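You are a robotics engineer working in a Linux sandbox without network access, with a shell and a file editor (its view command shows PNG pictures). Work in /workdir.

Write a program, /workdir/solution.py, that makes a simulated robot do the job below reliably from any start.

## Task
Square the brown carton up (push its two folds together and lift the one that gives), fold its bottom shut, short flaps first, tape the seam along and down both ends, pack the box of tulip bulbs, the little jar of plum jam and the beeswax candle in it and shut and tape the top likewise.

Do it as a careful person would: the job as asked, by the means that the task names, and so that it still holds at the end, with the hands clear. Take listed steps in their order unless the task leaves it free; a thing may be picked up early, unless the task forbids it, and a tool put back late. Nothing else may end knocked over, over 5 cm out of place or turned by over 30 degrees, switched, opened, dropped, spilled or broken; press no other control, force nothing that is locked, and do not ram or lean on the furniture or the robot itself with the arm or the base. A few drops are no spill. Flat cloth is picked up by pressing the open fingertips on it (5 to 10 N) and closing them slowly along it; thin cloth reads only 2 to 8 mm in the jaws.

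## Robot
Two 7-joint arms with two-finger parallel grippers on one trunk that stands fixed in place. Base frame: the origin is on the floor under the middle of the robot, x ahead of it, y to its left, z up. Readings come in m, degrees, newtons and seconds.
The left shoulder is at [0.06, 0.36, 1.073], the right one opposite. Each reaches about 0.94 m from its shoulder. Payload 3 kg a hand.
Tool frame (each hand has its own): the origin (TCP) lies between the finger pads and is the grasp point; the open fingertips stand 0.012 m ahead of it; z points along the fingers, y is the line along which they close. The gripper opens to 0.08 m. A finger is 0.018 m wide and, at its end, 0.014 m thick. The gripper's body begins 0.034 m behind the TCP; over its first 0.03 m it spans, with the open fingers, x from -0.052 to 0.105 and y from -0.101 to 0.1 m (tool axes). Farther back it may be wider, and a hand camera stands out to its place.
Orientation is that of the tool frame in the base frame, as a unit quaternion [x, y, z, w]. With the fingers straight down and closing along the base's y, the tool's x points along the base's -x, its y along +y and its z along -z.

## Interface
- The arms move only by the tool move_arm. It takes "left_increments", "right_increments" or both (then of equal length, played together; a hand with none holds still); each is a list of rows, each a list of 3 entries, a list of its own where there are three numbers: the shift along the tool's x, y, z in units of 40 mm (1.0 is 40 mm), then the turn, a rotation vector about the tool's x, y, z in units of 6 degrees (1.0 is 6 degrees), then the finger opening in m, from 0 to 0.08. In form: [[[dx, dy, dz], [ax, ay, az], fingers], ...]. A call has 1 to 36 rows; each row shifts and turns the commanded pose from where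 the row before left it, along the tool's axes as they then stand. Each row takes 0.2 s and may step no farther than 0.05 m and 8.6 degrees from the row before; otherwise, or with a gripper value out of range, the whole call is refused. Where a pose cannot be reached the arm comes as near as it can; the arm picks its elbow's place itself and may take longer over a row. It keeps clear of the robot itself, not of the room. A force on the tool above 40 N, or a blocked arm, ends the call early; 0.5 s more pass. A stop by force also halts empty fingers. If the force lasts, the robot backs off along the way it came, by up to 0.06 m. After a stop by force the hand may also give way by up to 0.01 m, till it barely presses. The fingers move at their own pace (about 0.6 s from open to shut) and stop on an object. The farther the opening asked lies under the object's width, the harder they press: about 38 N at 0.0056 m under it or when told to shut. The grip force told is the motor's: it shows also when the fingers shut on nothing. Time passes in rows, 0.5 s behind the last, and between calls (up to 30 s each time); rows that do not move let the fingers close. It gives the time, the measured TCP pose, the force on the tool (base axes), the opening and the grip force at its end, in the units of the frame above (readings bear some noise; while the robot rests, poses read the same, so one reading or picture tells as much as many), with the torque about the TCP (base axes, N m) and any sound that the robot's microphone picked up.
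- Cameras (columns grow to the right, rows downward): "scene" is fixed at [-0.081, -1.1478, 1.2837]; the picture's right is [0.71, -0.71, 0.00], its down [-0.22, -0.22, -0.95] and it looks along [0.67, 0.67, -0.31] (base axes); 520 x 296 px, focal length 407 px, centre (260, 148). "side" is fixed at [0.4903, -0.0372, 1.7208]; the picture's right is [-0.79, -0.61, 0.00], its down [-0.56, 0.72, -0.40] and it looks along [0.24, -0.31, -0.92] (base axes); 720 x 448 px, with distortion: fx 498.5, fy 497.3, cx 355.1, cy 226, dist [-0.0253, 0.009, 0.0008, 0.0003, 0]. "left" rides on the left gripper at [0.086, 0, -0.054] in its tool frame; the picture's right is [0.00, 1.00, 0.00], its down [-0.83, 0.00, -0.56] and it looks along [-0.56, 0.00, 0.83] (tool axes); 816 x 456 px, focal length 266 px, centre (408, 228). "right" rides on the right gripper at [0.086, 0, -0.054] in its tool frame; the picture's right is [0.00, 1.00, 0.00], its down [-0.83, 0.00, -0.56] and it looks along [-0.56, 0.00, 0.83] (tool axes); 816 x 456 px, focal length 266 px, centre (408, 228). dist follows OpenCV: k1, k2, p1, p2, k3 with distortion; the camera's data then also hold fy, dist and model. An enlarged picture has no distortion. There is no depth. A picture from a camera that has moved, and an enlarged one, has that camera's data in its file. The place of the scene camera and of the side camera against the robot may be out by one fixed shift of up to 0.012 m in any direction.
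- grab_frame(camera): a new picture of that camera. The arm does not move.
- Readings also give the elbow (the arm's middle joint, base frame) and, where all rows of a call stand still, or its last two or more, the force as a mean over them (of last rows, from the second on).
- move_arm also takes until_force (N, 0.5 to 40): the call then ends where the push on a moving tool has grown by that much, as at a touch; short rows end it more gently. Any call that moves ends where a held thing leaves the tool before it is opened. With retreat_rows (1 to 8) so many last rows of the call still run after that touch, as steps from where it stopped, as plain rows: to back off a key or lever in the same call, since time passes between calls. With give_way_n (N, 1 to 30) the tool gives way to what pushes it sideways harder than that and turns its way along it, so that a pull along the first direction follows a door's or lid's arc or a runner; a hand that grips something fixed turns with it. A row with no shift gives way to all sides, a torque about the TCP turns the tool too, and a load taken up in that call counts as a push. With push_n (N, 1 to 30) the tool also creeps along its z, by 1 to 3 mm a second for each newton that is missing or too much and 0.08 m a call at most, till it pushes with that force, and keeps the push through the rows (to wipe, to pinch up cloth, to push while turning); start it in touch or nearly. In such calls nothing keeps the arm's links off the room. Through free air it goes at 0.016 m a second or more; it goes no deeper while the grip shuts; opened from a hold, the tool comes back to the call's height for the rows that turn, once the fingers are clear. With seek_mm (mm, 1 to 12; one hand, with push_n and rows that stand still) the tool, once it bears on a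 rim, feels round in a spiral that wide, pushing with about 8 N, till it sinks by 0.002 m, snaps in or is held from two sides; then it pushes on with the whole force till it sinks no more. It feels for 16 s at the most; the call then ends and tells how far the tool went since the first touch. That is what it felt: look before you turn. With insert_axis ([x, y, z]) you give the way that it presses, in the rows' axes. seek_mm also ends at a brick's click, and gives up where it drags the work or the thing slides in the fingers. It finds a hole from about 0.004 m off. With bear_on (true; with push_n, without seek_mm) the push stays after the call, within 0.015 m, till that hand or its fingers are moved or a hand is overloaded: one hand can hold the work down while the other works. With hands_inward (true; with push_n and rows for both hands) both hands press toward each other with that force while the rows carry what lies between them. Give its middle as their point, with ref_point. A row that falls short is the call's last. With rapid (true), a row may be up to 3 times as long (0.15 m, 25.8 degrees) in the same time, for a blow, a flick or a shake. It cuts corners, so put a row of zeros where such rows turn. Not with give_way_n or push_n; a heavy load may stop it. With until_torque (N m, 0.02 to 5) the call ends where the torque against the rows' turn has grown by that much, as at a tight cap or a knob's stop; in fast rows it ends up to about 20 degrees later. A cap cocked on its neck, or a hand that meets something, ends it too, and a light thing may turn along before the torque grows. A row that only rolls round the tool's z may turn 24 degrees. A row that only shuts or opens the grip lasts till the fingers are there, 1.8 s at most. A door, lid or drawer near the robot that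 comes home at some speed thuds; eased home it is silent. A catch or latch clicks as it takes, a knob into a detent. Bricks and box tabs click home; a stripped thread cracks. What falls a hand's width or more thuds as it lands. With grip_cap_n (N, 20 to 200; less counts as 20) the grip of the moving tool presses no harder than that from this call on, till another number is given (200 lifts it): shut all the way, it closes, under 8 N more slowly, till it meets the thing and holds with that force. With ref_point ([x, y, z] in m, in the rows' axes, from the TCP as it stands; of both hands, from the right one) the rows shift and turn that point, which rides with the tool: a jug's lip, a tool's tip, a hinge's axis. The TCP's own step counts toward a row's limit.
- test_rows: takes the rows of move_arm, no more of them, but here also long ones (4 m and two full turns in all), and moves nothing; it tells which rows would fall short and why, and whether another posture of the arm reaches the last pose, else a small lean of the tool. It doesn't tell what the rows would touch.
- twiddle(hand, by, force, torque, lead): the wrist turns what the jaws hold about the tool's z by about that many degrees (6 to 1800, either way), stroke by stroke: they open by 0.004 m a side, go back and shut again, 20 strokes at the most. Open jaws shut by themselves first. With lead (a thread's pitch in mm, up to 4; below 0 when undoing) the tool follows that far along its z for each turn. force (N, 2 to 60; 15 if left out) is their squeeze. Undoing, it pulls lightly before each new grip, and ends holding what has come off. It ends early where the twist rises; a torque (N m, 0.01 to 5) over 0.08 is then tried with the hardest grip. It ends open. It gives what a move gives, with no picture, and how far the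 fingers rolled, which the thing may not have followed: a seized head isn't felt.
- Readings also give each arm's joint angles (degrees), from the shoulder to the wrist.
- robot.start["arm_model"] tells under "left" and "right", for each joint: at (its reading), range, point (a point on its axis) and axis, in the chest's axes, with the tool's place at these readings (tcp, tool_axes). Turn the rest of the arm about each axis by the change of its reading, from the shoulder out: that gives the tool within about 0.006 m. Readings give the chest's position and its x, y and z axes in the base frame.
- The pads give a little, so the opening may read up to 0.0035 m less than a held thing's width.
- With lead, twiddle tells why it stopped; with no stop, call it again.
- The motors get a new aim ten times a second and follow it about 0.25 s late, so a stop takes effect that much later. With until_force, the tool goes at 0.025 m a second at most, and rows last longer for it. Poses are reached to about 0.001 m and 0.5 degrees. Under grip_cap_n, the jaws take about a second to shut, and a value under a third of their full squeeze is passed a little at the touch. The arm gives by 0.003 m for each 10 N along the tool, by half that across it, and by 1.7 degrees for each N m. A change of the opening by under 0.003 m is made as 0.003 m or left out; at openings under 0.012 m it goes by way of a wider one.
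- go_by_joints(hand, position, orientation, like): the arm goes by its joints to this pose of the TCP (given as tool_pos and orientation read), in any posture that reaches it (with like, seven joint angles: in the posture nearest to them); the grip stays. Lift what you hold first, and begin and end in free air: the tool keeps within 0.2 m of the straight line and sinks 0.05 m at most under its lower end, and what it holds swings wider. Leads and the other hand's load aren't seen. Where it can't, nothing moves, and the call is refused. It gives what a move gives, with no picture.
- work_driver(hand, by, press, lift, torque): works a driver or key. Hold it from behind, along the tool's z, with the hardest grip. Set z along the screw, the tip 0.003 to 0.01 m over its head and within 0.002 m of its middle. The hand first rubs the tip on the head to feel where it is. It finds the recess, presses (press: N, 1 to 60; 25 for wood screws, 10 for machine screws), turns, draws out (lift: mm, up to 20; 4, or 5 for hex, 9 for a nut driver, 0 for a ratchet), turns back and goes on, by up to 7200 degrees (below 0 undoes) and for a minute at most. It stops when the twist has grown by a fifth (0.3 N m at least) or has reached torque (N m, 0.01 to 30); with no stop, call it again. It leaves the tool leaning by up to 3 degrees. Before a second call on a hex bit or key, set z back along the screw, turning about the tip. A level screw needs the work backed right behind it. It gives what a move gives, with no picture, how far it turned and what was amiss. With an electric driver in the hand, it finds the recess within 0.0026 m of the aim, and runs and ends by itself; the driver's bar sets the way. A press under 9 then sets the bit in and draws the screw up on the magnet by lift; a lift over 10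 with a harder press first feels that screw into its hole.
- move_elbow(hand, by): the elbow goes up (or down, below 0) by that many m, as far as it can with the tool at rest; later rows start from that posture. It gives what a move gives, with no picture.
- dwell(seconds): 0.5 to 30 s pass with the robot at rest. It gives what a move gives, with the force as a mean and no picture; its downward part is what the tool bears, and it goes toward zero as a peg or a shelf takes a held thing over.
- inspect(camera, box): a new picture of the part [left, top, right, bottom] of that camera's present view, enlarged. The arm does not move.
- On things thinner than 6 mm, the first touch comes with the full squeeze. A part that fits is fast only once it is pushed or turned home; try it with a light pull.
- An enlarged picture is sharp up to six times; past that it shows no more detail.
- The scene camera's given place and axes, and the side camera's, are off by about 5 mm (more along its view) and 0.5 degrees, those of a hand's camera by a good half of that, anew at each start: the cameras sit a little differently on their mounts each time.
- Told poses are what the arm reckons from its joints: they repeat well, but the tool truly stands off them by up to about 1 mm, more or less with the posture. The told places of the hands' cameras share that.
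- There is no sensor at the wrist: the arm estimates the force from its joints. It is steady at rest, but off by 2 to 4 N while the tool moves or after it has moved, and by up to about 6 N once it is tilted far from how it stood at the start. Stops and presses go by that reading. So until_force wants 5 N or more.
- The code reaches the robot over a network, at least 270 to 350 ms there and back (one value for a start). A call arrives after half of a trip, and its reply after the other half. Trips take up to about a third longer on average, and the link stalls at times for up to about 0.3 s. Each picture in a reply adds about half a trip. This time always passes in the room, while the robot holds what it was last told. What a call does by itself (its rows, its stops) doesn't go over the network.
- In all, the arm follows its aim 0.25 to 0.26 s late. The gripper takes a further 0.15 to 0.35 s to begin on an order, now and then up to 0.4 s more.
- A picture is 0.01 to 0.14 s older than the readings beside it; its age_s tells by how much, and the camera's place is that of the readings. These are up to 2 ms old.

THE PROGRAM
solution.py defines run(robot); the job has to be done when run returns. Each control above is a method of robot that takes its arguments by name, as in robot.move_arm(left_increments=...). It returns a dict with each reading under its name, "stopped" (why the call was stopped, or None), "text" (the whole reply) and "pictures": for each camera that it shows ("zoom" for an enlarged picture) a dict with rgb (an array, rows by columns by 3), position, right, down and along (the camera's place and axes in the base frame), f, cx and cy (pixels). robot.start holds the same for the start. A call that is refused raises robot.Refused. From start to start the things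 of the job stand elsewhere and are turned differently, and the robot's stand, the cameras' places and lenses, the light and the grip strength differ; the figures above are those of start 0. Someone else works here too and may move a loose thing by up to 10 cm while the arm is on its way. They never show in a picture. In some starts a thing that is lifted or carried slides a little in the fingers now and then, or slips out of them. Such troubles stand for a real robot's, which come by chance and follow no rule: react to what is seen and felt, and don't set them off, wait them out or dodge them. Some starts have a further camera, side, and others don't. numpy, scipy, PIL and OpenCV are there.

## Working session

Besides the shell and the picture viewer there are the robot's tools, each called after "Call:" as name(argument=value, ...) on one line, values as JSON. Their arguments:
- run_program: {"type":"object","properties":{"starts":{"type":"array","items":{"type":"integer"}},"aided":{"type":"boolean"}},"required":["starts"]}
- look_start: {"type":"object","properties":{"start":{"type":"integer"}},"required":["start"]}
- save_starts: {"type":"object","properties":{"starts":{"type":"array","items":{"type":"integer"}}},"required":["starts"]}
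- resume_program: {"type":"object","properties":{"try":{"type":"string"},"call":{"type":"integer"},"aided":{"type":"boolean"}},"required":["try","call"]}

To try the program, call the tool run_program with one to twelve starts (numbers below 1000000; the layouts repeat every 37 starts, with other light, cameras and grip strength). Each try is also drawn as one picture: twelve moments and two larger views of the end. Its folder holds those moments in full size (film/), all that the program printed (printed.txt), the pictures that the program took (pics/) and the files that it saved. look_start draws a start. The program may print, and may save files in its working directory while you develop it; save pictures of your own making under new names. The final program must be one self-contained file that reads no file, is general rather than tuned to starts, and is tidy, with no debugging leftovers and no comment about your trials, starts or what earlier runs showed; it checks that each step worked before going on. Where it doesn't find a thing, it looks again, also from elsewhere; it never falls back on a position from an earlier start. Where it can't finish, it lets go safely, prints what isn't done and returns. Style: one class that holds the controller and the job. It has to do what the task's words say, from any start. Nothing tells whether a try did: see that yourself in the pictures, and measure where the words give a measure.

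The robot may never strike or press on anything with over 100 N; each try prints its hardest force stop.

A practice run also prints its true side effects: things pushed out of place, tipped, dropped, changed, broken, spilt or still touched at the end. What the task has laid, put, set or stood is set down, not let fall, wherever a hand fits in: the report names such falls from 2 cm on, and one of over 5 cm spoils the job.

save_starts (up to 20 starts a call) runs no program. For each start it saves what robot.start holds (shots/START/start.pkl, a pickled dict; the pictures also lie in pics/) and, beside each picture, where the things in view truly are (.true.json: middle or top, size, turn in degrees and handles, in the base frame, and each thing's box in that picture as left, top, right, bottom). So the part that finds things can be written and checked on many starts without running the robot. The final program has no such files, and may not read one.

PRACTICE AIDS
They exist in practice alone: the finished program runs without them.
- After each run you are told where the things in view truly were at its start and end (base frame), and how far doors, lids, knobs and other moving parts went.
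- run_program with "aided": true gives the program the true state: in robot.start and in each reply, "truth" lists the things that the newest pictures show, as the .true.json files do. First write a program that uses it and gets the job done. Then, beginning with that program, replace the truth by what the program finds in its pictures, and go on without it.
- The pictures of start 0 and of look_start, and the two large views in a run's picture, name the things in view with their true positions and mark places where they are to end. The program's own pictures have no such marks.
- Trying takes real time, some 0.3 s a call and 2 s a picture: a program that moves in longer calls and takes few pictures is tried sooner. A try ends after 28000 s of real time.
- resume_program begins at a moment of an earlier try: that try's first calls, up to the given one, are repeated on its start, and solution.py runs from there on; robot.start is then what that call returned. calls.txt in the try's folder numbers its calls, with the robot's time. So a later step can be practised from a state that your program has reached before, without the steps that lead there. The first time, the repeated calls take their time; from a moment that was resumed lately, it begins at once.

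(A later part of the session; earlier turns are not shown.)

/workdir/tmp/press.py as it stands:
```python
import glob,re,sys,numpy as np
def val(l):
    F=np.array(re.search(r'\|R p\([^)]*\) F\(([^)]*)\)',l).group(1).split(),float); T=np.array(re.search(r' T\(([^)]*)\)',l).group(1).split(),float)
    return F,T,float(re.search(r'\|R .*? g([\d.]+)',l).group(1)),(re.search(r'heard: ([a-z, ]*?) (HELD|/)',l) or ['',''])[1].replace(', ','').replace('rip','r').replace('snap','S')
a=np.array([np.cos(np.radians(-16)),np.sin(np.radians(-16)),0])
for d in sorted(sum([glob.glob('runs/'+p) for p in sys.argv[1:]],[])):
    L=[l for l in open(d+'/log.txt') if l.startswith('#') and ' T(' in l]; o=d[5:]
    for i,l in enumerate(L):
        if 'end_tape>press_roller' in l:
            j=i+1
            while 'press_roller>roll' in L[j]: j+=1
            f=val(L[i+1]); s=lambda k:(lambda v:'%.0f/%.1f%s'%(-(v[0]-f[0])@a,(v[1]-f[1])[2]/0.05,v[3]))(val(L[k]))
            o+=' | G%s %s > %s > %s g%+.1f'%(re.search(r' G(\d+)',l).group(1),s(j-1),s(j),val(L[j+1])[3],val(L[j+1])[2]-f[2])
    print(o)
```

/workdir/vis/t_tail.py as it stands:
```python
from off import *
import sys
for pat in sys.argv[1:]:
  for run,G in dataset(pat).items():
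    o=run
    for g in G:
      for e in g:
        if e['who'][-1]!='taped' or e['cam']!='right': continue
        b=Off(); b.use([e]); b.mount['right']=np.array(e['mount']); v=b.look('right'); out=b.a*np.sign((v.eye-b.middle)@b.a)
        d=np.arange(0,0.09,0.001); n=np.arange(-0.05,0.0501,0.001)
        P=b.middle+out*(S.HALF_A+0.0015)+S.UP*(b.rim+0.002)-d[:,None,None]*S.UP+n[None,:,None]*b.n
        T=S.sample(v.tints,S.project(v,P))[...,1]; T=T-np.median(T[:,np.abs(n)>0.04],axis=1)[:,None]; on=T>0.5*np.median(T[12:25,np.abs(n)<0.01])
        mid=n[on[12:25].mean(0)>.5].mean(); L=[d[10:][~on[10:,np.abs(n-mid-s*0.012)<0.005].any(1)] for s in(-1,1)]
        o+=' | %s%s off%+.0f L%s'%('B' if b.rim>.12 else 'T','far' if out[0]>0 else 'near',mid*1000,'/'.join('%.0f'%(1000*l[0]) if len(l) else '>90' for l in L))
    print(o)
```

```bash
cd /workdir && python3 tmp/press.py '100_*'; grep -h "tape>lay_tape |L" runs/100_*/log.txt | grep "g79\|g80" | cut -c1-70 | awk '{printf "%s %s %s %s;", $1,$9,$10,$11} END{print ""}'; cd vis; OMP_NUM_THREADS=1 python3 t_tail.py '100_*'
```

```text
100_start100 | G40 8/3.6r > 4/7.4rr > S g+0.0 | G40 6/5.4 > 2/4.8rrSr > S g+0.0
100_start101 | G42 5/6.8r > 6/8.8rr > S g+0.0 | G41 5/10.4 > 3/8.8rrSr > S g+0.0
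100_start102 | G31 7/6.0 > 6/2.8rr > S g+0.0 | G31 6/8.4 > 6/7.0rSr > S g+0.0
100_start103 | G35 7/7.6 > 6/6.8rr > S g+0.1 | G35 7/7.4 > 6/5.6rrSr > S g+0.1
100_start104 | G33 6/10.2r > 5/10.4rr > S g+0.1 | G33 8/3.6 > 6/3.6rrSr > S g+0.3
100_start105 | G42 7/8.0 > 6/9.6rr > S g+0.2 | G42 8/7.0r > 6/6.0rSr > S g+0.2
#221 -0 2) g80.0;#222 1 10) g79.8;#223 2 14) g79.8;#442 1 2) g79.8;#443 4 11) g79.8;#444 4 15) g79.8;#166 -1 1) g80.0;#167 1 13) g79.8;#168 1 15) g79.8;#365 -1 -1) g80.0;#366 -1 10) g80.0;#367 -2 14) g80.0;#166 1 2) g80.2;#167 0 14) g80.2;#168 1 17) g80.2;#366 0 3) g80.2;#367 3 13) g79.8;#368 3 17) g79.8;#166 -1 -1) g79.8;#167 1 11) g79.8;#168 1 13) g79.8;#169 2 17) g79.8;#397 -1 2) g79.5;#398 -1 11) g79.6;#399 -1 15) g79.6;#165 1 -4) g79.9;#166 2 6) g79.9;#167 2 10) g79.9;#168 2 14) g79.9;#377 1 -2) g79.9;#378 4 10) g79.9;#379 4 14) g79.9;#380 5 17) g79.9;#163 2 1) g79.6;#164 2 11) g79.6;#165 3 14) g79.6;#605 1 1) g79.6;#606 3 12) g79.7;#607 4 16) g79.7;
100_start100 | Bfar off+1 L59/61 | Bnear off-1 L63/61 | Tfar off+1 L>90/>90 | Tnear off+0 L>90/>90
100_start101 | Bfar off+0 L60/62 | Bnear off+0 L61/59 | Tfar off+0 L>90/>90 | Tnear off+0 L>90/>90
100_start102 | Bfar off+1 L63/65 | Bnear off+1 L63/61 | Tfar off+0 L>90/>90 | Tnear off+1 L>90/>90
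100_start103 | Bfar off+0 L62/64 | Bnear off-1 L62/60 | Tfar off+0 L>90/>90 | Tnear off-1 L>90/>90
100_start104 | Bfar off+1 L62/64 | Bnear off+0 L60/60 | Tfar off+1 L>90/>90 | Tnear off+2 L>90/>90
100_start105 | Bfar off-1 L44/46 | Bnear off+0 L63/61 | Tfar off-0 L>90/>90 | Tnear off+0 L>90/>90
```

```bash
cd /workdir && sed -n 134,147p runs/100_start100/log.txt | cut -c1-520; sed -n 178,190p runs/100_start100/log.txt | cut -c1-420;  sed -n 222,233p runs/100_start100/log.txt | cut -c1-420; ls runs/100_start100 runs/100_start100/pics | head -30
```

```text
#68 t192 square_up>push_folds |R p(678 -344 870) F(0 3 2) g0.0 >> (676 -111 772) y-90.0 t0 w33 b[0 -0 0 0]
#69 t193 bend_square>rise |R p(677 -344 970) F(2 2 1) g0.0 >> (676 -111 772) y-90.0 t0 w33 b[0 -0 0 0]
#70 t197 travel>swing |R p(679 -365 986) F(-0 2 -1) g21.0 >> (676 -111 772) y-90.0 t0 w33 b[0 -0 0 0]
   err right [0.6 1.1 0.6] 0.16 deg [-11.9, 26.5, -3.1, 101.1, 54.9, 80.3, -39.3]
#71 t-1 bend_square>find_carton
SEE carton True best0 q0.37 L2541 (676 -184) -89.8 w34 [] ERR(-0.6 -2.8) -0.1 w1.2 [] cpu0.4
#72 t201 square_up>bend_square |R p(675 -349 861) F(-2 1 3) g25.9 >> (676 -111 772) y-90.0 t0 w33 b[0 -0 0 0]
#73 t203 square_up>bend_square |R p(676 -330 855) F(-1 -1 3) g25.9 >> (676 -111 772) y-90.0 t0 w33 b[0 -0 0 0]
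#74 t205 bend_square>grip |R p(676 -330 855) F(-0 -1 3) g13.9 >> (676 -111 772) y-90.0 t0 w33 b[0 -0 0 0]
#75 t206 square_up>bend_square |R p(676 -326 854) F(1 -6 4) g13.9 >> (676 -107 772) y-90.0 t0 w32 b[0 -0 0 0]
#76 t212 square_up>bend_square |R p(676 -248 911) F(0 0 4) g24.5 STOP row 17 (right hand): the force on the tool passed its limit at 40 N (the readin >> (676 -110 772) y-90.0 t0 w74 b[0 -0 0 0]
FAILED (see printed) [-2.9, 54.6, 33.5, 96.7, 4.2, 24.6, -77.4] [-0.8, 28.6, 0.0, 108.0, 58.2, 61.9, -38.8]
#77 t-1 attempt>let_go
#78 t214 let_go>grip |R p(676 -248 911) F(0 0 4) g24.3 >> (676 -110 772) y-90.0 t0 w74 b[0 -0 0 0]
#91 t276 square_up>push_folds |R p(674 -321 872) F(1 2 1) g0.0 >> (676 -87 772) y-90.0 t0 w38 b[-0 -0 0 0]
#92 t277 bend_square>rise |R p(674 -321 972) F(3 2 0) g0.0 >> (676 -87 772) y-90.0 t0 w38 b[-0 -0 0 0]
#93 t281 travel>swing |R p(674 -342 987) F(-2 1 3) g21.0 >> (676 -87 772) y-90.0 t0 w38 b[-0 -0 0 0]
   err right [-0.3  0.5  1.5] 0.41 deg [-12.2, 24.3, -0.2, 104.6, 55.7, 76.6, -38.6]
#94 t-1 bend_square>find_carton
SEE carton True best0 q0.33 L2409 (675 -159) -90.4 w39 [] ERR(-0.4 -1.9) -0.1 w1.0 [] cpu0.4
#95 t285 square_up>bend_square |R p(674 -315 872) F(0 0 3) g25.9 >> (676 -87 772) y-90.0 t0 w38 b[-0 -0 0 0]
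#96 t287 square_up>bend_square |R p(673 -297 865) F(-1 -2 3) g25.9 >> (676 -87 772) y-90.0 t0 w38 b[-0 -0 0 0]
#97 t288 bend_square>grip |R p(674 -296 865) F(-1 -2 2) g16.2 >> (676 -86 772) y-90.0 t0 w38 b[-0 -0 0 0]
#98 t290 square_up>bend_square |R p(674 -291 864) F(-1 -4 5) g16.3 >> (676 -82 772) y-90.0 t0 w38 b[-0 -0 0 0]
#99 t294 square_up>bend_square |R p(676 -248 899) F(-4 -6 11) g22.4 STOP row 12 (right hand): the force on the tool passed its limit at 40 N (the readin >> (677 -83 772) y-90.0 t0 w62 b[-0 -0 0 0]
FAILED (see printed) [-4.6, 52.6, 32.8, 99.0, 7.7, 24.9, -82.4] [-4.4, 30.9, 2.7, 107.6, 62.1, 63.8, -42.5]
#100 t-1 attempt>let_go
#114 t355 square_up>push_folds |R p(675 -316 872) F(0 1 3) g0.0 >> (678 -82 772) y-90.0 t0 w40 b[-0 -0 0 0]
#115 t357 bend_square>rise |R p(674 -317 971) F(1 2 2) g0.0 >> (678 -82 772) y-90.0 t0 w40 b[-0 -0 0 0]
#116 t361 travel>swing |R p(675 -338 987) F(0 -2 4) g21.0 >> (678 -82 772) y-90.0 t0 w40 b[-0 -0 0 0]
   err right [-0.1 -0.1  0.7] 0.28 deg [-16.8, 24.5, 5.6, 104.5, 53.6, 75.1, -37.4]
#117 t-1 bend_square>find_carton
SEE carton True best0 q0.35 L2359 (679 -150) -90.7 w40 [] ERR(1.5 2.4) -0.4 w0.0 [] cpu0.4
#118 t364 square_up>bend_square |R p(678 -304 873) F(-0 -0 5) g25.9 >> (678 -82 772) y-90.0 t0 w40 b[-0 -0 0 0]
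#119 t366 square_up>bend_square |R p(678 -285 867) F(-2 -2 2) g25.9 >> (678 -82 772) y-90.0 t0 w40 b[-0 -0 0 0]
#120 t368 bend_square>grip |R p(678 -286 867) F(-2 -3 3) g17.8 >> (678 -80 774) y-90.0 t1 w37 b[-0 -0 0 0]
#121 t369 square_up>bend_square |R p(678 -281 866) F(-2 -7 6) g18.2 >> (679 -78 772) y-90.0 t0 w40 b[-0 -0 0 0]
#122 t374 square_up>bend_square |R p(680 -212 912) F(-0 -5 11) g25.3 >> (680 -79 772) y-90.0 t0 w77 b[-0 -0 0 0]
#123 t377 square_up>bend_square |L p(679 75 785) F(-0 3 -0) g0.0 |R p(681 -135 912) F(-1 -0 12) g25.4 >> (680 -77 773) y-90.0 t0 w109 b[-0 -0 0 0]
runs/100_start100:
calls.txt
film
film.png
groups.pkl
log.txt
looks.jsonl
pics
printed.txt
solution.py
stage0.txt
stage1.txt
stage10.txt
stage11.txt
stage12.txt
stage13.txt
stage14.txt
stage15.txt
stage16.txt
stage17.txt
stage2.txt
stage3.txt
stage4.txt
stage5.txt
stage6.txt
stage7.txt
stage8.txt
stage9.txt

runs/100_start100/pics:
```

```bash
cd /workdir && for d in runs/100_start10[1-5] runs/091_* runs/089_*; do echo -n "$d "; grep "square_up>bend_square" $d/log.txt | sed -n 3,5p | sed 's/.*bend_square //;s/ b\[.*//;s/|L p([^)]*) //' | tr '\n' ';' | cut -c1-300; echo; done
```

```text
runs/100_start101 |R p(676 -326 856) F(0 -7 4) g14.0 >> (675 -108 772) y-90.0 t0 w33;|R p(676 -248 911) F(-2 -6 12) g24.4 >> (675 -109 772) y-90.0 t0 w74;F(-1 -4 3) g0.0 |R p(676 -170 914) F(1 0 16) g25.6 >> (676 -108 772) y-90.0 t0 w107;

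runs/100_start102 |R p(673 -324 853) F(1 -5 -1) g12.9 >> (676 -105 772) y-91.0 t0 w33;|R p(674 -246 910) F(-1 -5 5) g25.1 >> (676 -109 772) y-90.0 t0 w74;F(1 -1 1) g0.0 |R p(675 -169 914) F(1 0 10) g25.5 >> (677 -103 772) y-90.0 t0 w105;

runs/100_start103 |R p(678 -324 852) F(1 -4 -0) g15.7 >> (677 -106 772) y-90.0 t0 w32;|R p(678 -245 909) F(-1 -4 5) g28.1 >> (678 -109 772) y-90.0 t0 w75;F(-0 -2 -1) g0.0 |R p(678 -168 912) F(1 2 11) g25.4 >> (678 -107 772) y-90.0 t0 w108;

runs/100_start104 |R p(676 -324 855) F(-1 -7 3) g14.6 >> (676 -106 772) y-89.0 t0 w33;|R p(676 -247 909) F(-2 -7 7) g25.8 >> (676 -108 772) y-89.0 t0 w73;F(0 -0 -3) g0.0 |R p(675 -170 917) F(-3 1 19) g27.4 >> (676 -94 772) y-89.0 t0 w100;

runs/100_start105 |R p(674 -325 854) F(3 -6 4) g13.3 >> (675 -106 772) y-90.0 t0 w32;|R p(673 -249 910) F(3 -7 8) g25.7 >> (675 -109 772) y-90.0 t0 w73;F(-2 4 1) g0.0 |R p(673 -219 916) F(3 -3 4) g24.0 STOP row 7 (right hand): the held thing left the tool; the commanded pose is now the >> (674 -95 772) y-90.0 t0 w81;

runs/091_start33 |R p(677 -324 851) F(1 -4 4) g15.9 >> (675 -107 772) y-89.0 t0 w32;|R p(676 -244 909) F(1 -4 8) g28.2 >> (676 -109 772) y-89.0 t0 w75;F(-1 1 -1) g0.0 |R p(676 -167 914) F(1 2 16) g26.3 >> (676 -104 772) y-89.0 t0 w107;

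runs/091_start34 |R p(673 -338 856) F(-1 -1 1) g12.2 STOP row 1 (right hand): the held thing left the tool; the commanded pose is now the >> (679 -113 780) y-91.0 t5 w22;|R p(673 -331 855) F(-1 -5 2) g12.5 >> (679 -110 774) y-91.0 t2 w29;|R p(676 -254 911) F(-1 -4 11) g24.3 >> (680 -116 772) y-91.0 t0 w74;

runs/091_start35 |R p(675 -326 853) F(-0 -8 3) g14.6 >> (675 -108 772) y-90.0 t0 w33;|R p(675 -249 908) F(0 -8 6) g27.6 >> (676 -110 772) y-90.0 t0 w73;F(-1 3 -3) g0.0 |R p(675 -232 915) F(0 -4 0) g23.8 STOP row 5 (right hand): the held thing left the tool; the commanded pose is now the >> (676 -105 772) y-90.0 t0 w

runs/091_start36 |R p(679 -332 852) F(-1 -4 4) g15.1 >> (674 -115 772) y-89.0 t0 w32;|R p(679 -254 910) F(-2 -4 8) g27.2 >> (675 -117 772) y-89.0 t0 w74;F(2 -1 -1) g0.0 |R p(678 -175 912) F(1 3 12) g26.3 >> (675 -117 772) y-89.0 t0 w109;

runs/091_start46 |R p(677 -324 852) F(-2 -6 4) g15.4 >> (675 -107 772) y-89.0 t0 w32;|R p(677 -245 911) F(-1 -6 9) g25.1 >> (675 -108 772) y-89.0 t0 w75;F(-0 -2 -1) g0.0 |R p(676 -167 914) F(1 -2 5) g23.4 STOP row 13 (right hand): the held thing left the tool; the commanded pose is now th >> (675 -106 772) y-89.0 t0

runs/091_start47 |R p(676 -325 853) F(2 -4 4) g14.8 >> (676 -107 772) y-90.0 t0 w32;|R p(676 -247 910) F(0 -7 8) g26.1 >> (676 -109 772) y-90.0 t0 w74;F(1 4 -3) g0.0 |R p(675 -212 919) F(2 -3 1) g23.8 STOP row 7 (right hand): the held thing left the tool; the commanded pose is now the >> (676 -93 772) y-90.0 t0 w83;

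runs/091_start48 |R p(669 -338 852) F(-4 -6 -0) g14.8 >> (685 -120 772) y-94.0 t0 w32;|R p(674 -257 910) F(-2 -6 3) g27.3 >> (685 -123 772) y-94.0 t0 w75;F(2 0 -2) g0.0 |R p(680 -181 914) F(-1 -3 0) g22.9 STOP row 13 (right hand): the held thing left the tool; the commanded pose is now th >> (686 -119 772) y-94.0 t0

runs/091_start57 |R p(678 -322 852) F(-3 -4 2) g15.2 >> (676 -104 772) y-89.0 t0 w32;|R p(677 -243 909) F(-4 -4 4) g29.4 >> (676 -109 772) y-90.0 t0 w75;F(-0 0 -2) g0.0 |R p(677 -166 914) F(-1 -0 12) g28.1 >> (676 -100 772) y-90.0 t0 w105;

runs/091_start58 |R p(677 -330 851) F(2 -3 5) g15.8 >> (679 -115 772) y-91.0 t0 w32;|R p(679 -251 911) F(1 -4 12) g23.8 >> (680 -116 772) y-90.0 t0 w75;F(-2 -1 1) g0.0 |R p(680 -172 912) F(4 3 12) g26.2 >> (680 -116 772) y-90.0 t0 w109;

runs/091_start59 |R p(677 -326 852) F(-2 -7 -1) g15.4 >> (674 -108 772) y-89.0 t0 w32;|R p(676 -246 910) F(-0 -7 5) g26.2 >> (675 -110 772) y-89.0 t0 w75;F(0 -2 4) g0.0 |R p(675 -168 912) F(-1 0 8) g25.3 >> (675 -108 772) y-89.0 t0 w108;

runs/089_start19 |R p(675 -341 851) F(0 -6 3) g15.5 >> (677 -125 772) y-91.0 t0 w32;|R p(676 -276 905) F(-1 -3 1) g24.8 STOP row 16 (right hand): the force on the tool passed its limit at 40 N (the readin >> (678 -125 772) y-91.0 t0 w69;|R p(671 -350 876) F(0 0 -0) g26.0 >> (678 -108 772) y-91.0 t0 w38;

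runs/089_start25 |R p(674 -333 854) F(-1 -5 0) g15.9 >> (674 -119 772) y-90.0 t0 w33;|R p(675 -255 910) F(-0 -5 6) g26.1 >> (675 -120 772) y-90.0 t0 w75;F(-3 -3 0) g0.0 |R p(674 -178 912) F(-1 1 8) g25.8 >> (675 -120 772) y-90.0 t0 w109;

runs/089_start27 |R p(676 -333 852) F(-2 -3 6) g15.4 >> (674 -116 772) y-90.0 t0 w32;|R p(676 -253 910) F(-2 -5 9) g27.8 >> (675 -118 772) y-90.0 t0 w75;F(1 0 2) g0.0 |R p(676 -175 913) F(1 3 12) g25.4 >> (675 -116 772) y-90.0 t0 w108;

runs/089_start28 |R p(676 -334 849) F(1 -7 4) g16.3 >> (675 -117 772) y-90.0 t0 w31;|R p(676 -252 910) F(1 -6 7) g29.0 >> (676 -119 772) y-90.0 t0 w76;F(-2 -0 1) g0.0 |R p(676 -176 912) F(2 -2 11) g25.3 >> (676 -117 773) y-90.0 t0 w110;

runs/089_start29 |R p(676 -334 852) F(-0 -6 4) g15.2 >> (677 -115 772) y-90.0 t0 w32;|R p(677 -256 910) F(-3 -6 8) g26.2 >> (677 -116 772) y-90.0 t0 w73;F(1 0 -1) g0.0 |R p(677 -177 914) F(-2 2 15) g25.3 >> (678 -116 772) y-90.0 t0 w108;

runs/089_start30 |R p(677 -334 865) F(-2 -1 2) g26.1 >> (676 -123 772) y-89.0 t0 w38;|R p(676 -328 864) F(-2 -4 3) g16.2 >> (676 -119 772) y-90.0 t0 w38;|R p(677 -260 910) F(-2 -5 8) g25.7 >> (677 -121 772) y-89.0 t0 w74;

runs/089_start31 |R p(673 -336 853) F(-0 -3 3) g13.7 >> (677 -117 772) y-90.0 t0 w32;|R p(674 -258 910) F(-3 -5 12) g24.3 >> (677 -120 772) y-90.0 t0 w74;F(-0 -2 -1) g0.0 |R p(674 -180 913) F(-2 4 14) g25.6 >> (677 -120 772) y-90.0 t0 w108;

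runs/089_start32 |R p(683 -342 853) F(1 -6 1) g14.7 >> (672 -124 772) y-87.0 t0 w32;|R p(678 -265 909) F(2 -6 6) g25.9 >> (672 -126 772) y-87.0 t0 w74;F(1 0 0) g0.0 |R p(675 -187 914) F(1 -0 14) g27.0 >> (673 -121 772) y-87.0 t0 w105;
```

```bash
cd /workdir && cat src/z_dev.py; cat craft.py; sed -n 70,80p runs/100_start100/calls.txt | cut -c1-200
```

```text
# ======================= development harness =======================
import json, pickle, base64, traceback, time
class Proxy:
    def __init__(s, robot, dev): s.r = robot; s.d = dev; s.start = robot.start; s.Refused = robot.Refused
    def __getattr__(s, name):
        def call(**kw):
            r = getattr(s.r, name)(**kw); s.d.note(name, kw, r); return r
        return call
TN = {TULIPS: "box of tulip bulbs", JAR: "little jar of plum jam", CANDLE: "beeswax candle", GUN: "teal tape gun"}
class Dev(CartonPacker):
    def __init__(s, robot):
        s.f = open("log.txt", "w"); s.pf = open("looks.jsonl", "w"); s.calls = 0; s.T = {}; s.tag = ""; s.first = 0; s.t0 = time.time()
        s.seen(robot.start)
        if SAVED:
            s.__dict__.update(pickle.loads(base64.b64decode(SAVED))); s.robot = Proxy(robot, s)
            if FIRST is not None: s.first = FIRST
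            if "left_tool_pos" in robot.start: s.state = robot.start
            if s.__dict__.pop("fresh", 0): s.aim = {h: (*s.pose(h), OPEN) for h in HANDS}; s.view_carton(); s.survey()
        else: CartonPacker.__init__(s, Proxy(robot, s))
    def out(s, *a): print(*a, file=s.f, flush=True)
    def seen(s, r):
        tr = r.get("truth") or []
        s.now = {t["name"]: t for t in (tr["things"] if isinstance(tr, dict) else tr)}; s.T.update(s.now)
    def summary(s):
        T = s.now; o = ""
        if "brown carton" in T: t = T["brown carton"]; o += "(%s) y%s t%s " % (" ".join("%.0f" % (1000 * x) for x in t["centre"]), t["yaw"], t["tilt"])
        g = lambda n: "%.0f" % T["brown carton " + n]["now"] if "brown carton " + n in T else "?"
        o += "w" + (g("left wall") if g("left wall") != "?" else g("right wall"))
        e = "top" if s.rim == RIM_UPRIGHT else "bottom"
        return o + " " + e[0] + "[" + " ".join(g("%s %s flap" % (k, e)) for k in ("left", "right", "front", "back")) + "]"
    def note(s, name, kw, r):
        s.calls += 1; before = dict(s.T); s.seen(r)
        for k, t in s.now.items():
            if k in before and "centre" in t and k != TN.get(s.held) and "carton " not in k and (k != "brown carton" or name != "move_arm" or "swing" in [f.name for f in traceback.extract_stack()]):
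                d = np.linalg.norm(np.array(t["centre"]) - before[k]["centre"])
                if d > 0.012: s.out("JUMP", k, before[k]["centre"], before[k].get("yaw"), t["centre"], t.get("yaw"), t.get("tilt"))
        who = [f.name for f in traceback.extract_stack()[:-2] if f.name not in ("call", "play", "move", "run", "work", "<lambda>", "<module>", "go", "_run_code", "_run_module_as_main", "hover", "look", "<listcomp>")][-2:]
        f = lambda v, k, n: " ".join(("%." + str(n) + "f") % (x * k) for x in v)
        o = "#%d t%.0f %s" % (s.calls, r.get("t", -1), ">".join(who))
        if name == "move_arm":
            for h in HANDS:
                if h + "_increments" in kw: o += " |%s p(%s) F(%s) g%.1f" % (h[0].upper(), f(r[h + "_tool_pos"], 1000, 0), f(r[h + "_wrist_force"], 1, 0), 1000 * r[h + "_finger_gap"])
            if r["stopped"]: o += " STOP " + str(r["stopped"])[11:90]
            ex = [l for l in r["text"].split("\n") if l and not l.startswith(("left_", "right_", "t:", "chest", "stopped in", "stops so far")) and "joints allow" not in l and "mean" not in l]
            if ex: o += " TXT " + " / ".join(ex)[:200]
            if s.held and TN[s.held] in s.now:
                t = s.now[TN[s.held]]; Rm = Rotation.from_quat(r["right_orientation"]).as_matrix(); P = np.array(r["right_tool_pos"])
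                o += " HELD(%s)" % f(Rm.T @ (np.array(t["centre"]) - P), 1000, 0) + ("h(%s)" % f(Rm.T @ (np.array(t["handles"][0]) - P), 1000, 0) if "handles" in t else "") + "t%s G%.0f T(%s)" % (t["tilt"], r["right_gripper_force"], f(Rm.T @ r["right_torque"], 1, 2))
            if s.now: o += " >> " + s.summary()
        elif kw.get("camera"):
            h = kw.get("camera")
            print(json.dumps(dict(n=s.calls, who=who, cam=h, truth=s.now, rim=s.rim, held=s.held, flaps=s.flaps, middle=None if s.middle is None else s.middle.tolist(), yaw=s.yaw, wall=getattr(s, "wall", None),
                  things={k: [v[0].tolist(), float(v[1])] for k, v in s.things.items()}, tool=[s.state.get(h + "_tool_pos"), s.state.get(h + "_orientation"), s.state.get(h + "_finger_gap")], mount=s.mount[h].tolist() if h in HANDS else None, rolls=s.rolls,
                  position=np.array(next(iter(r["pictures"].values()))["position"]).tolist())), file=s.pf, flush=True)
        elif name == "go_by_joints": o += " GOBY %s %s" % (np.round(kw["like"]), r[kw["hand"] + "_joint angles"])
        s.out(o)
    def play(s, path, slack, options):
        try: return CartonPacker.play(s, path, slack, options)
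        finally:
            for h, poses in path.items():
                p, R = s.pose(h); e = p - poses[-1][0]; t = angle_between(R, poses[-1][1])
                if len(poses) > 1 and poses[-1] is poses[-2]: s.out("   err", h, np.round(e * 1000, 1), "%.2f deg" % t, s.state[h + "_joint angles"])
    def let_go(s):
        s.out("FAILED (see printed)", s.state["left_joint angles"], s.state["right_joint angles"]); s.robot.grab_frame(camera="scene"); CartonPacker.let_go(s)
    def go(s):
        steps = s.steps()
        for i in range(s.first, min(len(steps), LAST)):
            s.first = i
            keep = {k: v for k, v in s.__dict__.items() if k not in ("f", "pf", "robot", "t0", "now") and k not in SKIP}
            keep["state"] = {k: v for k, v in s.state.items() if k not in ("pictures", "truth", "arm_model")}
            open("stage%d.txt" % i, "w").write("%d %s" % (s.calls, base64.b64encode(pickle.dumps(keep)).decode()))
            s.out("=== stage", i, steps[i][0], "call", s.calls, "real %.0f" % (time.time() - s.t0))
            if not s.attempt(*steps[i]): s.out("GAVE UP"); s.let_go(); return
        s.out("=== end", s.calls)
        s.travel(*map(s.rest_pose, HANDS))
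    def true_carton(s):
        T, rim = s.T, s.rim
        try:
            if rim is None:
                y = T["brown carton inside"]["yaw"]; ax = T["brown carton front bottom flap"]["axis"]; y += wrap(np.degrees(np.arctan2(ax[1], ax[0])) - y, 180) / 2
                m = np.array([*T["brown carton"]["centre"][:2], 0.77]) + 0.07 * heading(y)
                return np.array([m[0], m[1], y, (s.now.get("brown carton left wall") or T["brown carton right wall"])["now"]])
            F = [T["brown carton %s %s flap" % (k, "top" if rim < 0.12 else "bottom")] for k in ("left", "right", "front", "back")]
            P = np.array([t["pivot"] for t in F]); m = P.mean(0); d = P[1] - P[0]
            y = s.yaw + wrap(np.degrees(np.arctan2(d[1], d[0])) - s.yaw, 180); d = P[3] - P[2]; w = (np.degrees(np.arctan2(d[1], d[0])) - y) % 180
            fl = {int(round((np.degrees(np.arctan2(*(p - m)[1::-1])) - y) / 90) % 4) * 90: t["now"] for t, p in zip(F, P)}
            return np.array([m[0], m[1], y, w] + [fl[k] for k in FLAPS])
        except KeyError: return None
    def fit_carton(s, views, guesses, bent):
        t0 = time.process_time(); ok = CartonPacker.fit_carton(s, views, guesses, bent); best, fits, q, length = s.fits
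        v = fits[best]; t = s.true_carton() if s.yaw is not None else None; f = lambda v: " ".join("%.0f" % x for x in v)
        o = "SEE carton %s best%d q%.2f L%.0f (%s) %.1f w%.0f [%s]" % (ok, best, q[best], length[best], f(v[:2] * 1000), v[2], v[3], f(v[4:]))
        if t is not None:
            e = v - t; e[2] = wrap(e[2]); bad = np.linalg.norm(e[:2]) > 0.004 or abs(e[2]) > 2 or abs(e[3]) > 5 or (len(e) > 4 and np.abs(e[4:]).max() > 12)
            o += " ERR(%.1f %.1f) %.1f w%.1f [%s]%s" % (e[0] * 1000, e[1] * 1000, e[2], e[3], f(e[4:]), " BAD" * int(bad))
        s.out(o + " cpu%.1f" % (time.process_time() - t0)); return ok
    def fit_thing(s, name, views, feet, *a):
        t0 = time.process_time(); fit = CartonPacker.fit_thing(s, name, views, feet, *a); o = "SEE %s" % name
        if fit:
            b = max(s.fits); o += " (%.0f %.0f) %.1f tip%d e%.2f t%.2f" % (fit[0] * 1000, fit[1] * 1000, fit[2], fit[3], b[2], b[3]); t = s.T.get(TN[name])
            if t:
                e = np.subtract(fit[:2], t["centre"][:2]); ey = wrap(fit[2] - t["yaw"], 360 if name == GUN else 180) * (name in (GUN, TULIPS))
                o += " ERR(%.1f %.1f) %.1f tilt%s z%.0f%s" % (e[0] * 1000, e[1] * 1000, ey, t.get("tilt"), t["centre"][2] * 1000 - 770, " BAD" * int(np.linalg.norm(e) > 0.006 or abs(ey) > 5))
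        else: t = s.T.get(TN[name], {}); o += " NONE BAD true %s y%s t%s" % (t.get("centre"), t.get("yaw"), t.get("tilt"))
        s.out(o + " cpu%.1f" % (time.process_time() - t0)); return fit
    def tape_shares(s, views):
        r = CartonPacker.tape_shares(s, views); s.out("SEE tape", np.round(r, 2), "BAD" * int(min(r) < 0.6)); return r
    def calibrate(s, hand):
        m = s.mount[hand]; CartonPacker.calibrate(s, hand); s.out("SEE mount", hand, np.round((s.mount[hand] - m) * 1000, 1))
SKIP = ("views", "fits")
def run(robot):
    Dev(robot).go()
"""writes a stage file for an unaided run: craft.py RUN CALL STAGE 'python lines on o'"""
import sys,glob,pickle,base64,types,os
sys.path.insert(0,'/workdir/vis'); os.chdir('/workdir/vis')
from raw import *
os.chdir('/workdir')
run,call,stage=sys.argv[1],int(sys.argv[2]),int(sys.argv[3]); start=pickle.load(open('shots/%s/start.pkl'%run.split('start')[1],'rb'))
o=S.CartonPacker(types.SimpleNamespace(start=start)); r=Raw(); r.run=run
for h in S.HANDS:
    n=min(k for k in (int(f.split('/')[-1].split('_')[0]) for f in glob.glob('runs/%s/pics/*_%s.json'%(run,h))) if k>0)
    r.at(n); r.mount[h]=o.mount[h]; r.calibrate(h); o.mount[h]=r.mount[h]
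env=dict(S.__dict__,o=o,P=lambda x,y:np.array([x,y,0.77])); exec(sys.argv[4],env)
keep={k:v for k,v in o.__dict__.items() if k not in('robot','views')}; keep['state']={k:v for k,v in start.items() if k not in('pictures','truth','arm_model')}
keep.update(calls=call,T={},tag='',first=stage,fresh=True)
open('runs/%s/stage%d.txt'%(run,stage),'w').write('%d %s'%(call,base64.b64encode(pickle.dumps(keep)).decode()))
70 197.2 s move_arm
71 197.6 s grab_frame
72 201.3 s move_arm
73 202.8 s move_arm
74 205.2 s move_arm
75 206.5 s move_arm
76 211.7 s move_arm
77 212.1 s grab_frame
78 214.2 s move_arm
79 215.8 s move_arm
80 218.1 s move_arm
```

```bash
cd /workdir && grep -n "FAILED\|JUMP\|MOVED\|GOBY\|^==" runs/100_start105/log.txt | cut -c1-200; ./lc 100_start105 'tape>hold_longs.*t\[' 5
```

```text
1:=== stage 0 find the things call 0 real 0
18:=== stage 1 clear the work area call 6 real 93
59:=== stage 2 square the carton up call 32 real 161
77:JUMP brown carton [0.721, -0.237, 0.772] -126.0 [0.72, -0.137, 0.772] -127.0 0
139:=== stage 3 stand it bottom up call 76 real 267
165:=== stage 4 fold the short bottom flaps call 88 real 302
184:=== stage 5 slide it to the taping place call 98 real 334
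202:=== stage 6 fold the long bottom flaps call 109 real 364
234:=== stage 7 tape the bottom call 127 real 403
352:=== stage 8 put the tape gun aside call 198 real 654
353:=== stage 9 turn the carton over call 198 real 654
379:=== stage 10 spread the top flaps call 210 real 693
418:=== stage 11 pack the box of tulip bulbs call 231 real 735
452:=== stage 12 pack the jar of plum jam call 252 real 777
487:=== stage 13 pack the beeswax candle call 274 real 824
521:=== stage 14 fold the short top flaps call 295 real 864
544:=== stage 15 fold the long top flaps call 307 real 890
573:=== stage 16 tape the top call 324 real 937
600:FAILED (see printed) [35.5, 33.2, 8.4, 103.0, -18.1, 34.2, 40.7] [-24.7, 23.4, 20.9, 125.3, -22.5, 16.7, 13.6]
640:FAILED (see printed) [12.5, -28.3, -3.5, 142.6, -1.5, 65.8, 10.2] [-4.0, 37.0, 10.7, 93.3, -48.5, 63.9, 32.5]
644:JUMP teal tape gun [0.709, -0.414, 0.816] 12.0 [0.714, -0.426, 0.816] 6.0 90
674:JUMP teal tape gun [0.714, -0.425, 0.816] 7.0 [0.714, -0.425, 0.915] 7.0 90
676:JUMP teal tape gun [0.714, -0.425, 0.915] 7.0 [0.7, -0.428, 0.931] 4.0 54
679:JUMP teal tape gun [0.7, -0.428, 0.931] 4.0 [0.701, -0.429, 0.853] 4.0 54
682:JUMP teal tape gun [0.701, -0.429, 0.853] 4.0 [0.7, -0.428, 0.819] 4.0 54
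685:JUMP teal tape gun [0.7, -0.424, 0.818] 4.0 [0.7, -0.406, 0.799] 4.0 0
730:FAILED (see printed) [57.9, 34.1, -15.6, 103.2, 4.8, 33.2, 26.8] [-14.2, 42.3, 14.0, 75.2, 68.7, 73.3, 84.5]
770:JUMP teal tape gun [0.788, -0.245, 0.819] -151.0 [0.79, -0.262, 0.824] -156.0 90
772:JUMP teal tape gun [0.79, -0.262, 0.824] -156.0 [0.801, -0.257, 0.819] -156.0 90
801:JUMP teal tape gun [0.794, -0.259, 0.825] -156.0 [0.804, -0.254, 0.819] -156.0 90
829:JUMP teal tape gun [0.8, -0.256, 0.824] -156.0 [0.81, -0.27, 0.819] -157.0 90
864:JUMP teal tape gun [0.81, -0.271, 0.819] -156.0 [0.811, -0.271, 0.919] -156.0 90
866:JUMP teal tape gun [0.811, -0.271, 0.919] -156.0 [0.704, -0.428, 0.936] 168.0 54
869:JUMP teal tape gun [0.704, -0.428, 0.936] 168.0 [0.703, -0.43, 0.856] 167.0 54
872:JUMP teal tape gun [0.703, -0.43, 0.856] 167.0 [0.703, -0.428, 0.824] 167.0 54
875:JUMP teal tape gun [0.706, -0.424, 0.821] 166.0 [0.712, -0.356, 0.799] 163.0 0
916:JUMP brown carton [0.618, -0.196, 0.82] 165.0 [0.65, -0.162, 0.82] -174.0 90
917:JUMP box of tulip bulbs [0.679, -0.13, 0.798] 106.0 [0.684, -0.079, 0.798] 126.0 0
918:JUMP little jar of plum jam [0.586, -0.079, 0.811] 49.0 [0.579, -0.064, 0.811] 70.0 0
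919:JUMP beeswax candle [0.585, -0.142, 0.804] -126.0 [0.6, -0.124, 0.804] -106.0 0
955:FAILED (see printed) [55.3, 33.8, -12.7, 103.5, 2.2, 33.0, 29.0] [8.9, 65.1, -20.2, 53.6, 96.1, 86.9, 97.4]
1000:JUMP box of tulip bulbs [0.674, -0.073, 0.808] 126.0 [0.68, -0.142, 0.809] 102.0 1
1001:JUMP little jar of plum jam [0.568, -0.059, 0.821] 70.0 [0.589, -0.086, 0.82] 45.0 1
1002:JUMP beeswax candle [0.59, -0.119, 0.814] -106.0 [0.584, -0.149, 0.814] -130.0 1
1137:=== stage 17 put the tape gun back call 641 real 2136
1138:=== end 641
runs/100_start105 15:18
#328 t862 lay_tape>hold_longs |L p(568 -106 951) F(-1 2 0) g79.4
#329 t867 lay_tape>hold_longs |L p(568 -108 883) F(-3 3 11) g39.9
#330 t870 travel>swing |R p(742 -713 960) F(0 2 3) g60.0
SEE tape gun (780 -693) 362.6 tip0 e0.55 t0.78 ERR(-1.3 -1.3) -0.4 tilt0 z29
#332 t878 pick>reach_for |R p(743 -712 850) F(0 1 2) g60.0
```

```bash
cd /workdir && sed -n '596,735p' runs/100_start105/log.txt | grep -v '   err\| t-1 ' | sed 's/ >> .*//;s/; the commanded pose[a-z ]*//;s/ cpu.*//' | cut -c1-190
```

```text
#337 t893 pick>grip |R p(757 -712 800) F(-1 -1 2) g21.9
#338 t895 lay_tape>pick |R p(756 -712 884) F(0 1 -4) g21.9 HELD(-28 18 9)h(60 1 -19)t0 G42 T(0.25 0.18 0.04)
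#339 t901 travel>swing |R p(673 -381 884) F(-0 1 2) g0.0 STOP row 21 (right hand): the held thing left the toolHELD(-13 -36 76)h(80 -54 76)t90 G33 T(0.11 -0.08 0.10)
FAILED (see printed) [35.5, 33.2, 8.4, 103.0, -18.1, 34.2, 40.7] [-24.7, 23.4, 20.9, 125.3, -22.5, 16.7, 13.6]
#341 t903 let_go>grip |R p(673 -381 885) F(-1 1 1) g0.0 HELD(-12 -36 76)h(81 -54 77)t90 G32 T(0.13 -0.14 0.07)
#342 t905 let_go>let_go |L p(563 -106 908) F(0 1 2) g40.6 |R p(666 -381 908) F(-1 0 0) g39.9
#343 t906 let_go>rise |L p(563 -106 1067) F(-2 2 1) g40.6 |R p(665 -381 1071) F(-1 -0 3) g39.9
#344 t910 travel>swing |L p(666 0 1035) F(-2 1 1) g79.6 |R p(599 -250 1038) F(0 2 2) g80.1
SEE carton True best0 q0.51 L3965 (633 -125) -14.9 w92 [89 43 90 45] ERR(-0.2 0.5) 0.2 w0.2 [1 -1 1 2]
#347 t914 survey>rise |L p(667 1 1070) F(-1 0 -2) g79.6 |R p(599 -251 1070) F(2 1 -0) g80.1
#348 t918 travel>swing |L p(550 -30 1100) F(-0 2 -1) g79.6 |R p(548 -520 1101) F(-1 1 1) g80.1
SEE tape gun (708 -415) 11.6 tip90 e0.47 t0.17 ERR(-0.3 2.2) -0.4 tilt90 z46
#351 t938 travel>swing |L p(451 300 1101) F(-0 2 1) g79.6
#352 t940 travel>swing |L p(450 301 1100) F(-0 2 0) g79.6
#353 t942 travel>swing |R p(743 -408 1027) F(1 2 0) g80.1
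SEE tape gun (708 -416) 371.8 tip90 e0.50 t0.21 ERR(0.4 1.1) -0.2 tilt90 z46
#355 t949 recover_gun>reach_for |R p(742 -410 919) F(2 1 1) g80.1
SEE tape gun (708 -417) 11.6 tip90 e0.44 t0.20 ERR(0.5 -0.1) -0.4 tilt90 z46
#357 t957 recover_gun>reach_for |R p(742 -409 867) F(1 2 2) g80.1
#358 t959 tip_gun>grip |R p(743 -409 867) F(1 2 2) g50.0
#359 t961 recover_gun>tip_gun |R p(742 -409 954) F(0 -1 1) g5.6 STOP row 5 (right hand): the held thing left the tool
#360 t962 recover_gun>tip_gun |R p(742 -409 967) F(1 1 2) g0.0
#361 t965 travel>swing |R p(734 -398 974) F(-2 0 0) g0.0
#362 t967 tip_gun>set_down |R p(735 -398 900) F(-4 -1 12) g0.0
#363 t968 tip_gun>set_down |R p(735 -398 900) F(-1 2 1) g0.0 STOP row 2 (right hand): the force on the tool changed by as much as was asked; the 
FAILED (see printed) [12.5, -28.3, -3.5, 142.6, -1.5, 65.8, 10.2] [-4.0, 37.0, 10.7, 93.3, -48.5, 63.9, 32.5]
#365 t971 let_go>grip |R p(735 -398 900) F(-0 2 3) g0.0
JUMP teal tape gun [0.709, -0.414, 0.816] 12.0 [0.714, -0.426, 0.816] 6.0 90
#366 t972 let_go>let_go |L p(450 300 1125) F(-2 2 -1) g79.6 |R p(735 -384 919) F(-1 1 0) g39.9
#367 t974 let_go>rise |R p(736 -384 1070) F(-1 1 2) g39.9
#368 t978 travel>swing |L p(666 -0 1038) F(-2 2 0) g79.6 |R p(600 -252 1038) F(2 0 2) g80.1
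SEE carton True best0 q0.49 L3965 (633 -125) -14.8 w92 [90 46 86 45] ERR(-0.3 0.3) 0.3 w0.0 [2 2 -3 2]
#371 t982 survey>rise |L p(666 0 1070) F(-1 1 -0) g79.6 |R p(600 -252 1070) F(2 2 2) g80.1
#372 t986 travel>swing |L p(551 -31 1101) F(-1 2 0) g79.6 |R p(550 -520 1099) F(1 1 1) g80.1
SEE tape gun (714 -425) 6.2 tip90 e0.46 t0.18 ERR(0.4 1.5) 0.2 tilt90 z46
#375 t1005 travel>swing |L p(450 300 1099) F(-2 1 -0) g79.6
#376 t1007 travel>swing |L p(450 301 1100) F(-1 2 -0) g79.6
#377 t1009 travel>swing |R p(750 -422 1028) F(0 1 0) g80.1
SEE tape gun (715 -426) 366.1 tip90 e0.51 t0.20 ERR(0.5 0.2) 0.1 tilt90 z46
#379 t1016 recover_gun>reach_for |R p(749 -422 918) F(0 2 1) g80.1
SEE tape gun (715 -426) 366.2 tip90 e0.42 t0.21 ERR(0.8 -0.2) 0.2 tilt90 z46
#381 t1025 recover_gun>reach_for |R p(749 -422 867) F(2 1 2) g80.1
#382 t1027 tip_gun>grip |R p(749 -422 867) F(1 1 2) g50.0
JUMP teal tape gun [0.714, -0.425, 0.816] 7.0 [0.714, -0.425, 0.915] 7.0 90
#383 t1029 recover_gun>tip_gun |R p(749 -421 967) F(0 2 -3) g50.0
JUMP teal tape gun [0.714, -0.425, 0.915] 7.0 [0.7, -0.428, 0.931] 4.0 54
#384 t1031 travel>swing |R p(734 -398 973) F(-1 3 -4) g50.0
JUMP teal tape gun [0.7, -0.428, 0.931] 4.0 [0.701, -0.429, 0.853] 4.0 54
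#385 t1033 tip_gun>set_down |R p(736 -399 894) F(-2 2 -2) g50.0
JUMP teal tape gun [0.701, -0.429, 0.853] 4.0 [0.7, -0.428, 0.819] 4.0 54
#386 t1036 tip_gun>set_down |R p(734 -398 861) F(-2 3 -2) g50.0
#387 t1037 set_down>grip |R p(734 -398 861) F(-1 2 0) g63.9
JUMP teal tape gun [0.7, -0.424, 0.818] 4.0 [0.7, -0.406, 0.799] 4.0 0
#388 t1040 recover_gun>tip_gun |R p(734 -368 901) F(-0 3 -0) g80.1
#389 t1042 survey>rise |R p(735 -368 1070) F(-2 4 0) g80.1
#390 t1045 travel>swing |L p(550 -31 1099) F(-2 2 2) g79.6 |R p(549 -519 1101) F(0 1 2) g80.1
SEE tape gun (699 -405) 3.9 tip0 e0.51 t0.41 ERR(-1.0 0.5) -0.1 tilt0 z29
#393 t1064 travel>swing |L p(448 300 1100) F(-1 -0 1) g79.6
#394 t1068 travel>swing |L p(667 1 1037) F(-2 1 1) g79.6 |R p(599 -251 1039) F(-1 3 1) g80.1
SEE carton True best0 q0.50 L3957 (633 -125) -15.0 w92 [92 45 87 45] ERR(0.1 0.7) 0.1 w0.1 [3 1 -2 1]
#397 t1075 travel>swing |L p(568 -108 1018) F(-2 1 1) g79.6 |R p(530 -481 1099) F(0 1 1) g80.1
SEE carton True best0 q0.50 L5265 (632 -126) -15.0 w92 [89 44 87 44] ERR(-0.7 0.2) 0.1 w-0.1 [1 0 -1 0]
#400 t1079 lay_tape>hold_longs |L p(567 -108 952) F(-1 2 2) g79.6
#401 t1084 lay_tape>hold_longs |L p(568 -109 884) F(-4 2 11) g38.2
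#402 t1086 travel>swing |R p(662 -424 960) F(-1 1 2) g60.0
SEE tape gun (700 -406) 363.6 tip0 e0.52 t0.62 ERR(-0.1 -0.4) -0.4 tilt0 z29
#404 t1094 pick>reach_for |R p(663 -426 849) F(-0 -2 2) g60.0
SEE tape gun (697 -407) 3.7 tip0 e0.39 t0.64 ERR(-3.2 -0.8) -0.3 tilt0 z29
#406 t1105 pick>reach_for |R p(663 -426 800) F(1 -0 1) g60.0
#407 t1107 pick>grip |R p(663 -426 801) F(-1 2 0) g27.0
#408 t1109 lay_tape>pick |R p(677 -425 800) F(-1 -1 -0) g27.0
#409 t1110 pick>grip |R p(677 -425 800) F(-1 -1 -1) g21.9
#410 t1112 lay_tape>pick |R p(678 -426 885) F(1 0 -2) g21.9 HELD(-28 18 11)h(61 1 -18)t0 G42 T(0.07 0.25 0.16)
#411 t1114 travel>swing |R p(670 -378 886) F(-0 -1 -3) g21.9 HELD(-28 18 11)h(62 0 -17)t0 G42 T(-0.06 0.18 -0.00)
#412 t1121 tape>lay_tape |R p(820 -245 1063) F(2 -2 1) g0.0 STOP row 28 (right hand): the held thing left the toolTXT heard: thud HELD(-234 41 65)h(-212 110 125)t90 G32 T(-0.05 0.35 -0.18)
FAILED (see printed) [57.9, 34.1, -15.6, 103.2, 4.8, 33.2, 26.8] [-14.2, 42.3, 14.0, 75.2, 68.7, 73.3, 84.5]
#414 t1123 let_go>grip |R p(820 -245 1063) F(2 -2 1) g0.0 HELD(-234 41 65)h(-211 110 126)t90 G33 T(-0.06 0.35 -0.18)
#415 t1124 let_go>let_go |L p(563 -107 908) F(-1 0 4) g38.9 |R p(816 -268 1070) F(2 1 3) g39.9
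#416 t1126 let_go>rise |L p(562 -107 1066) F(-1 0 0) g38.8
```

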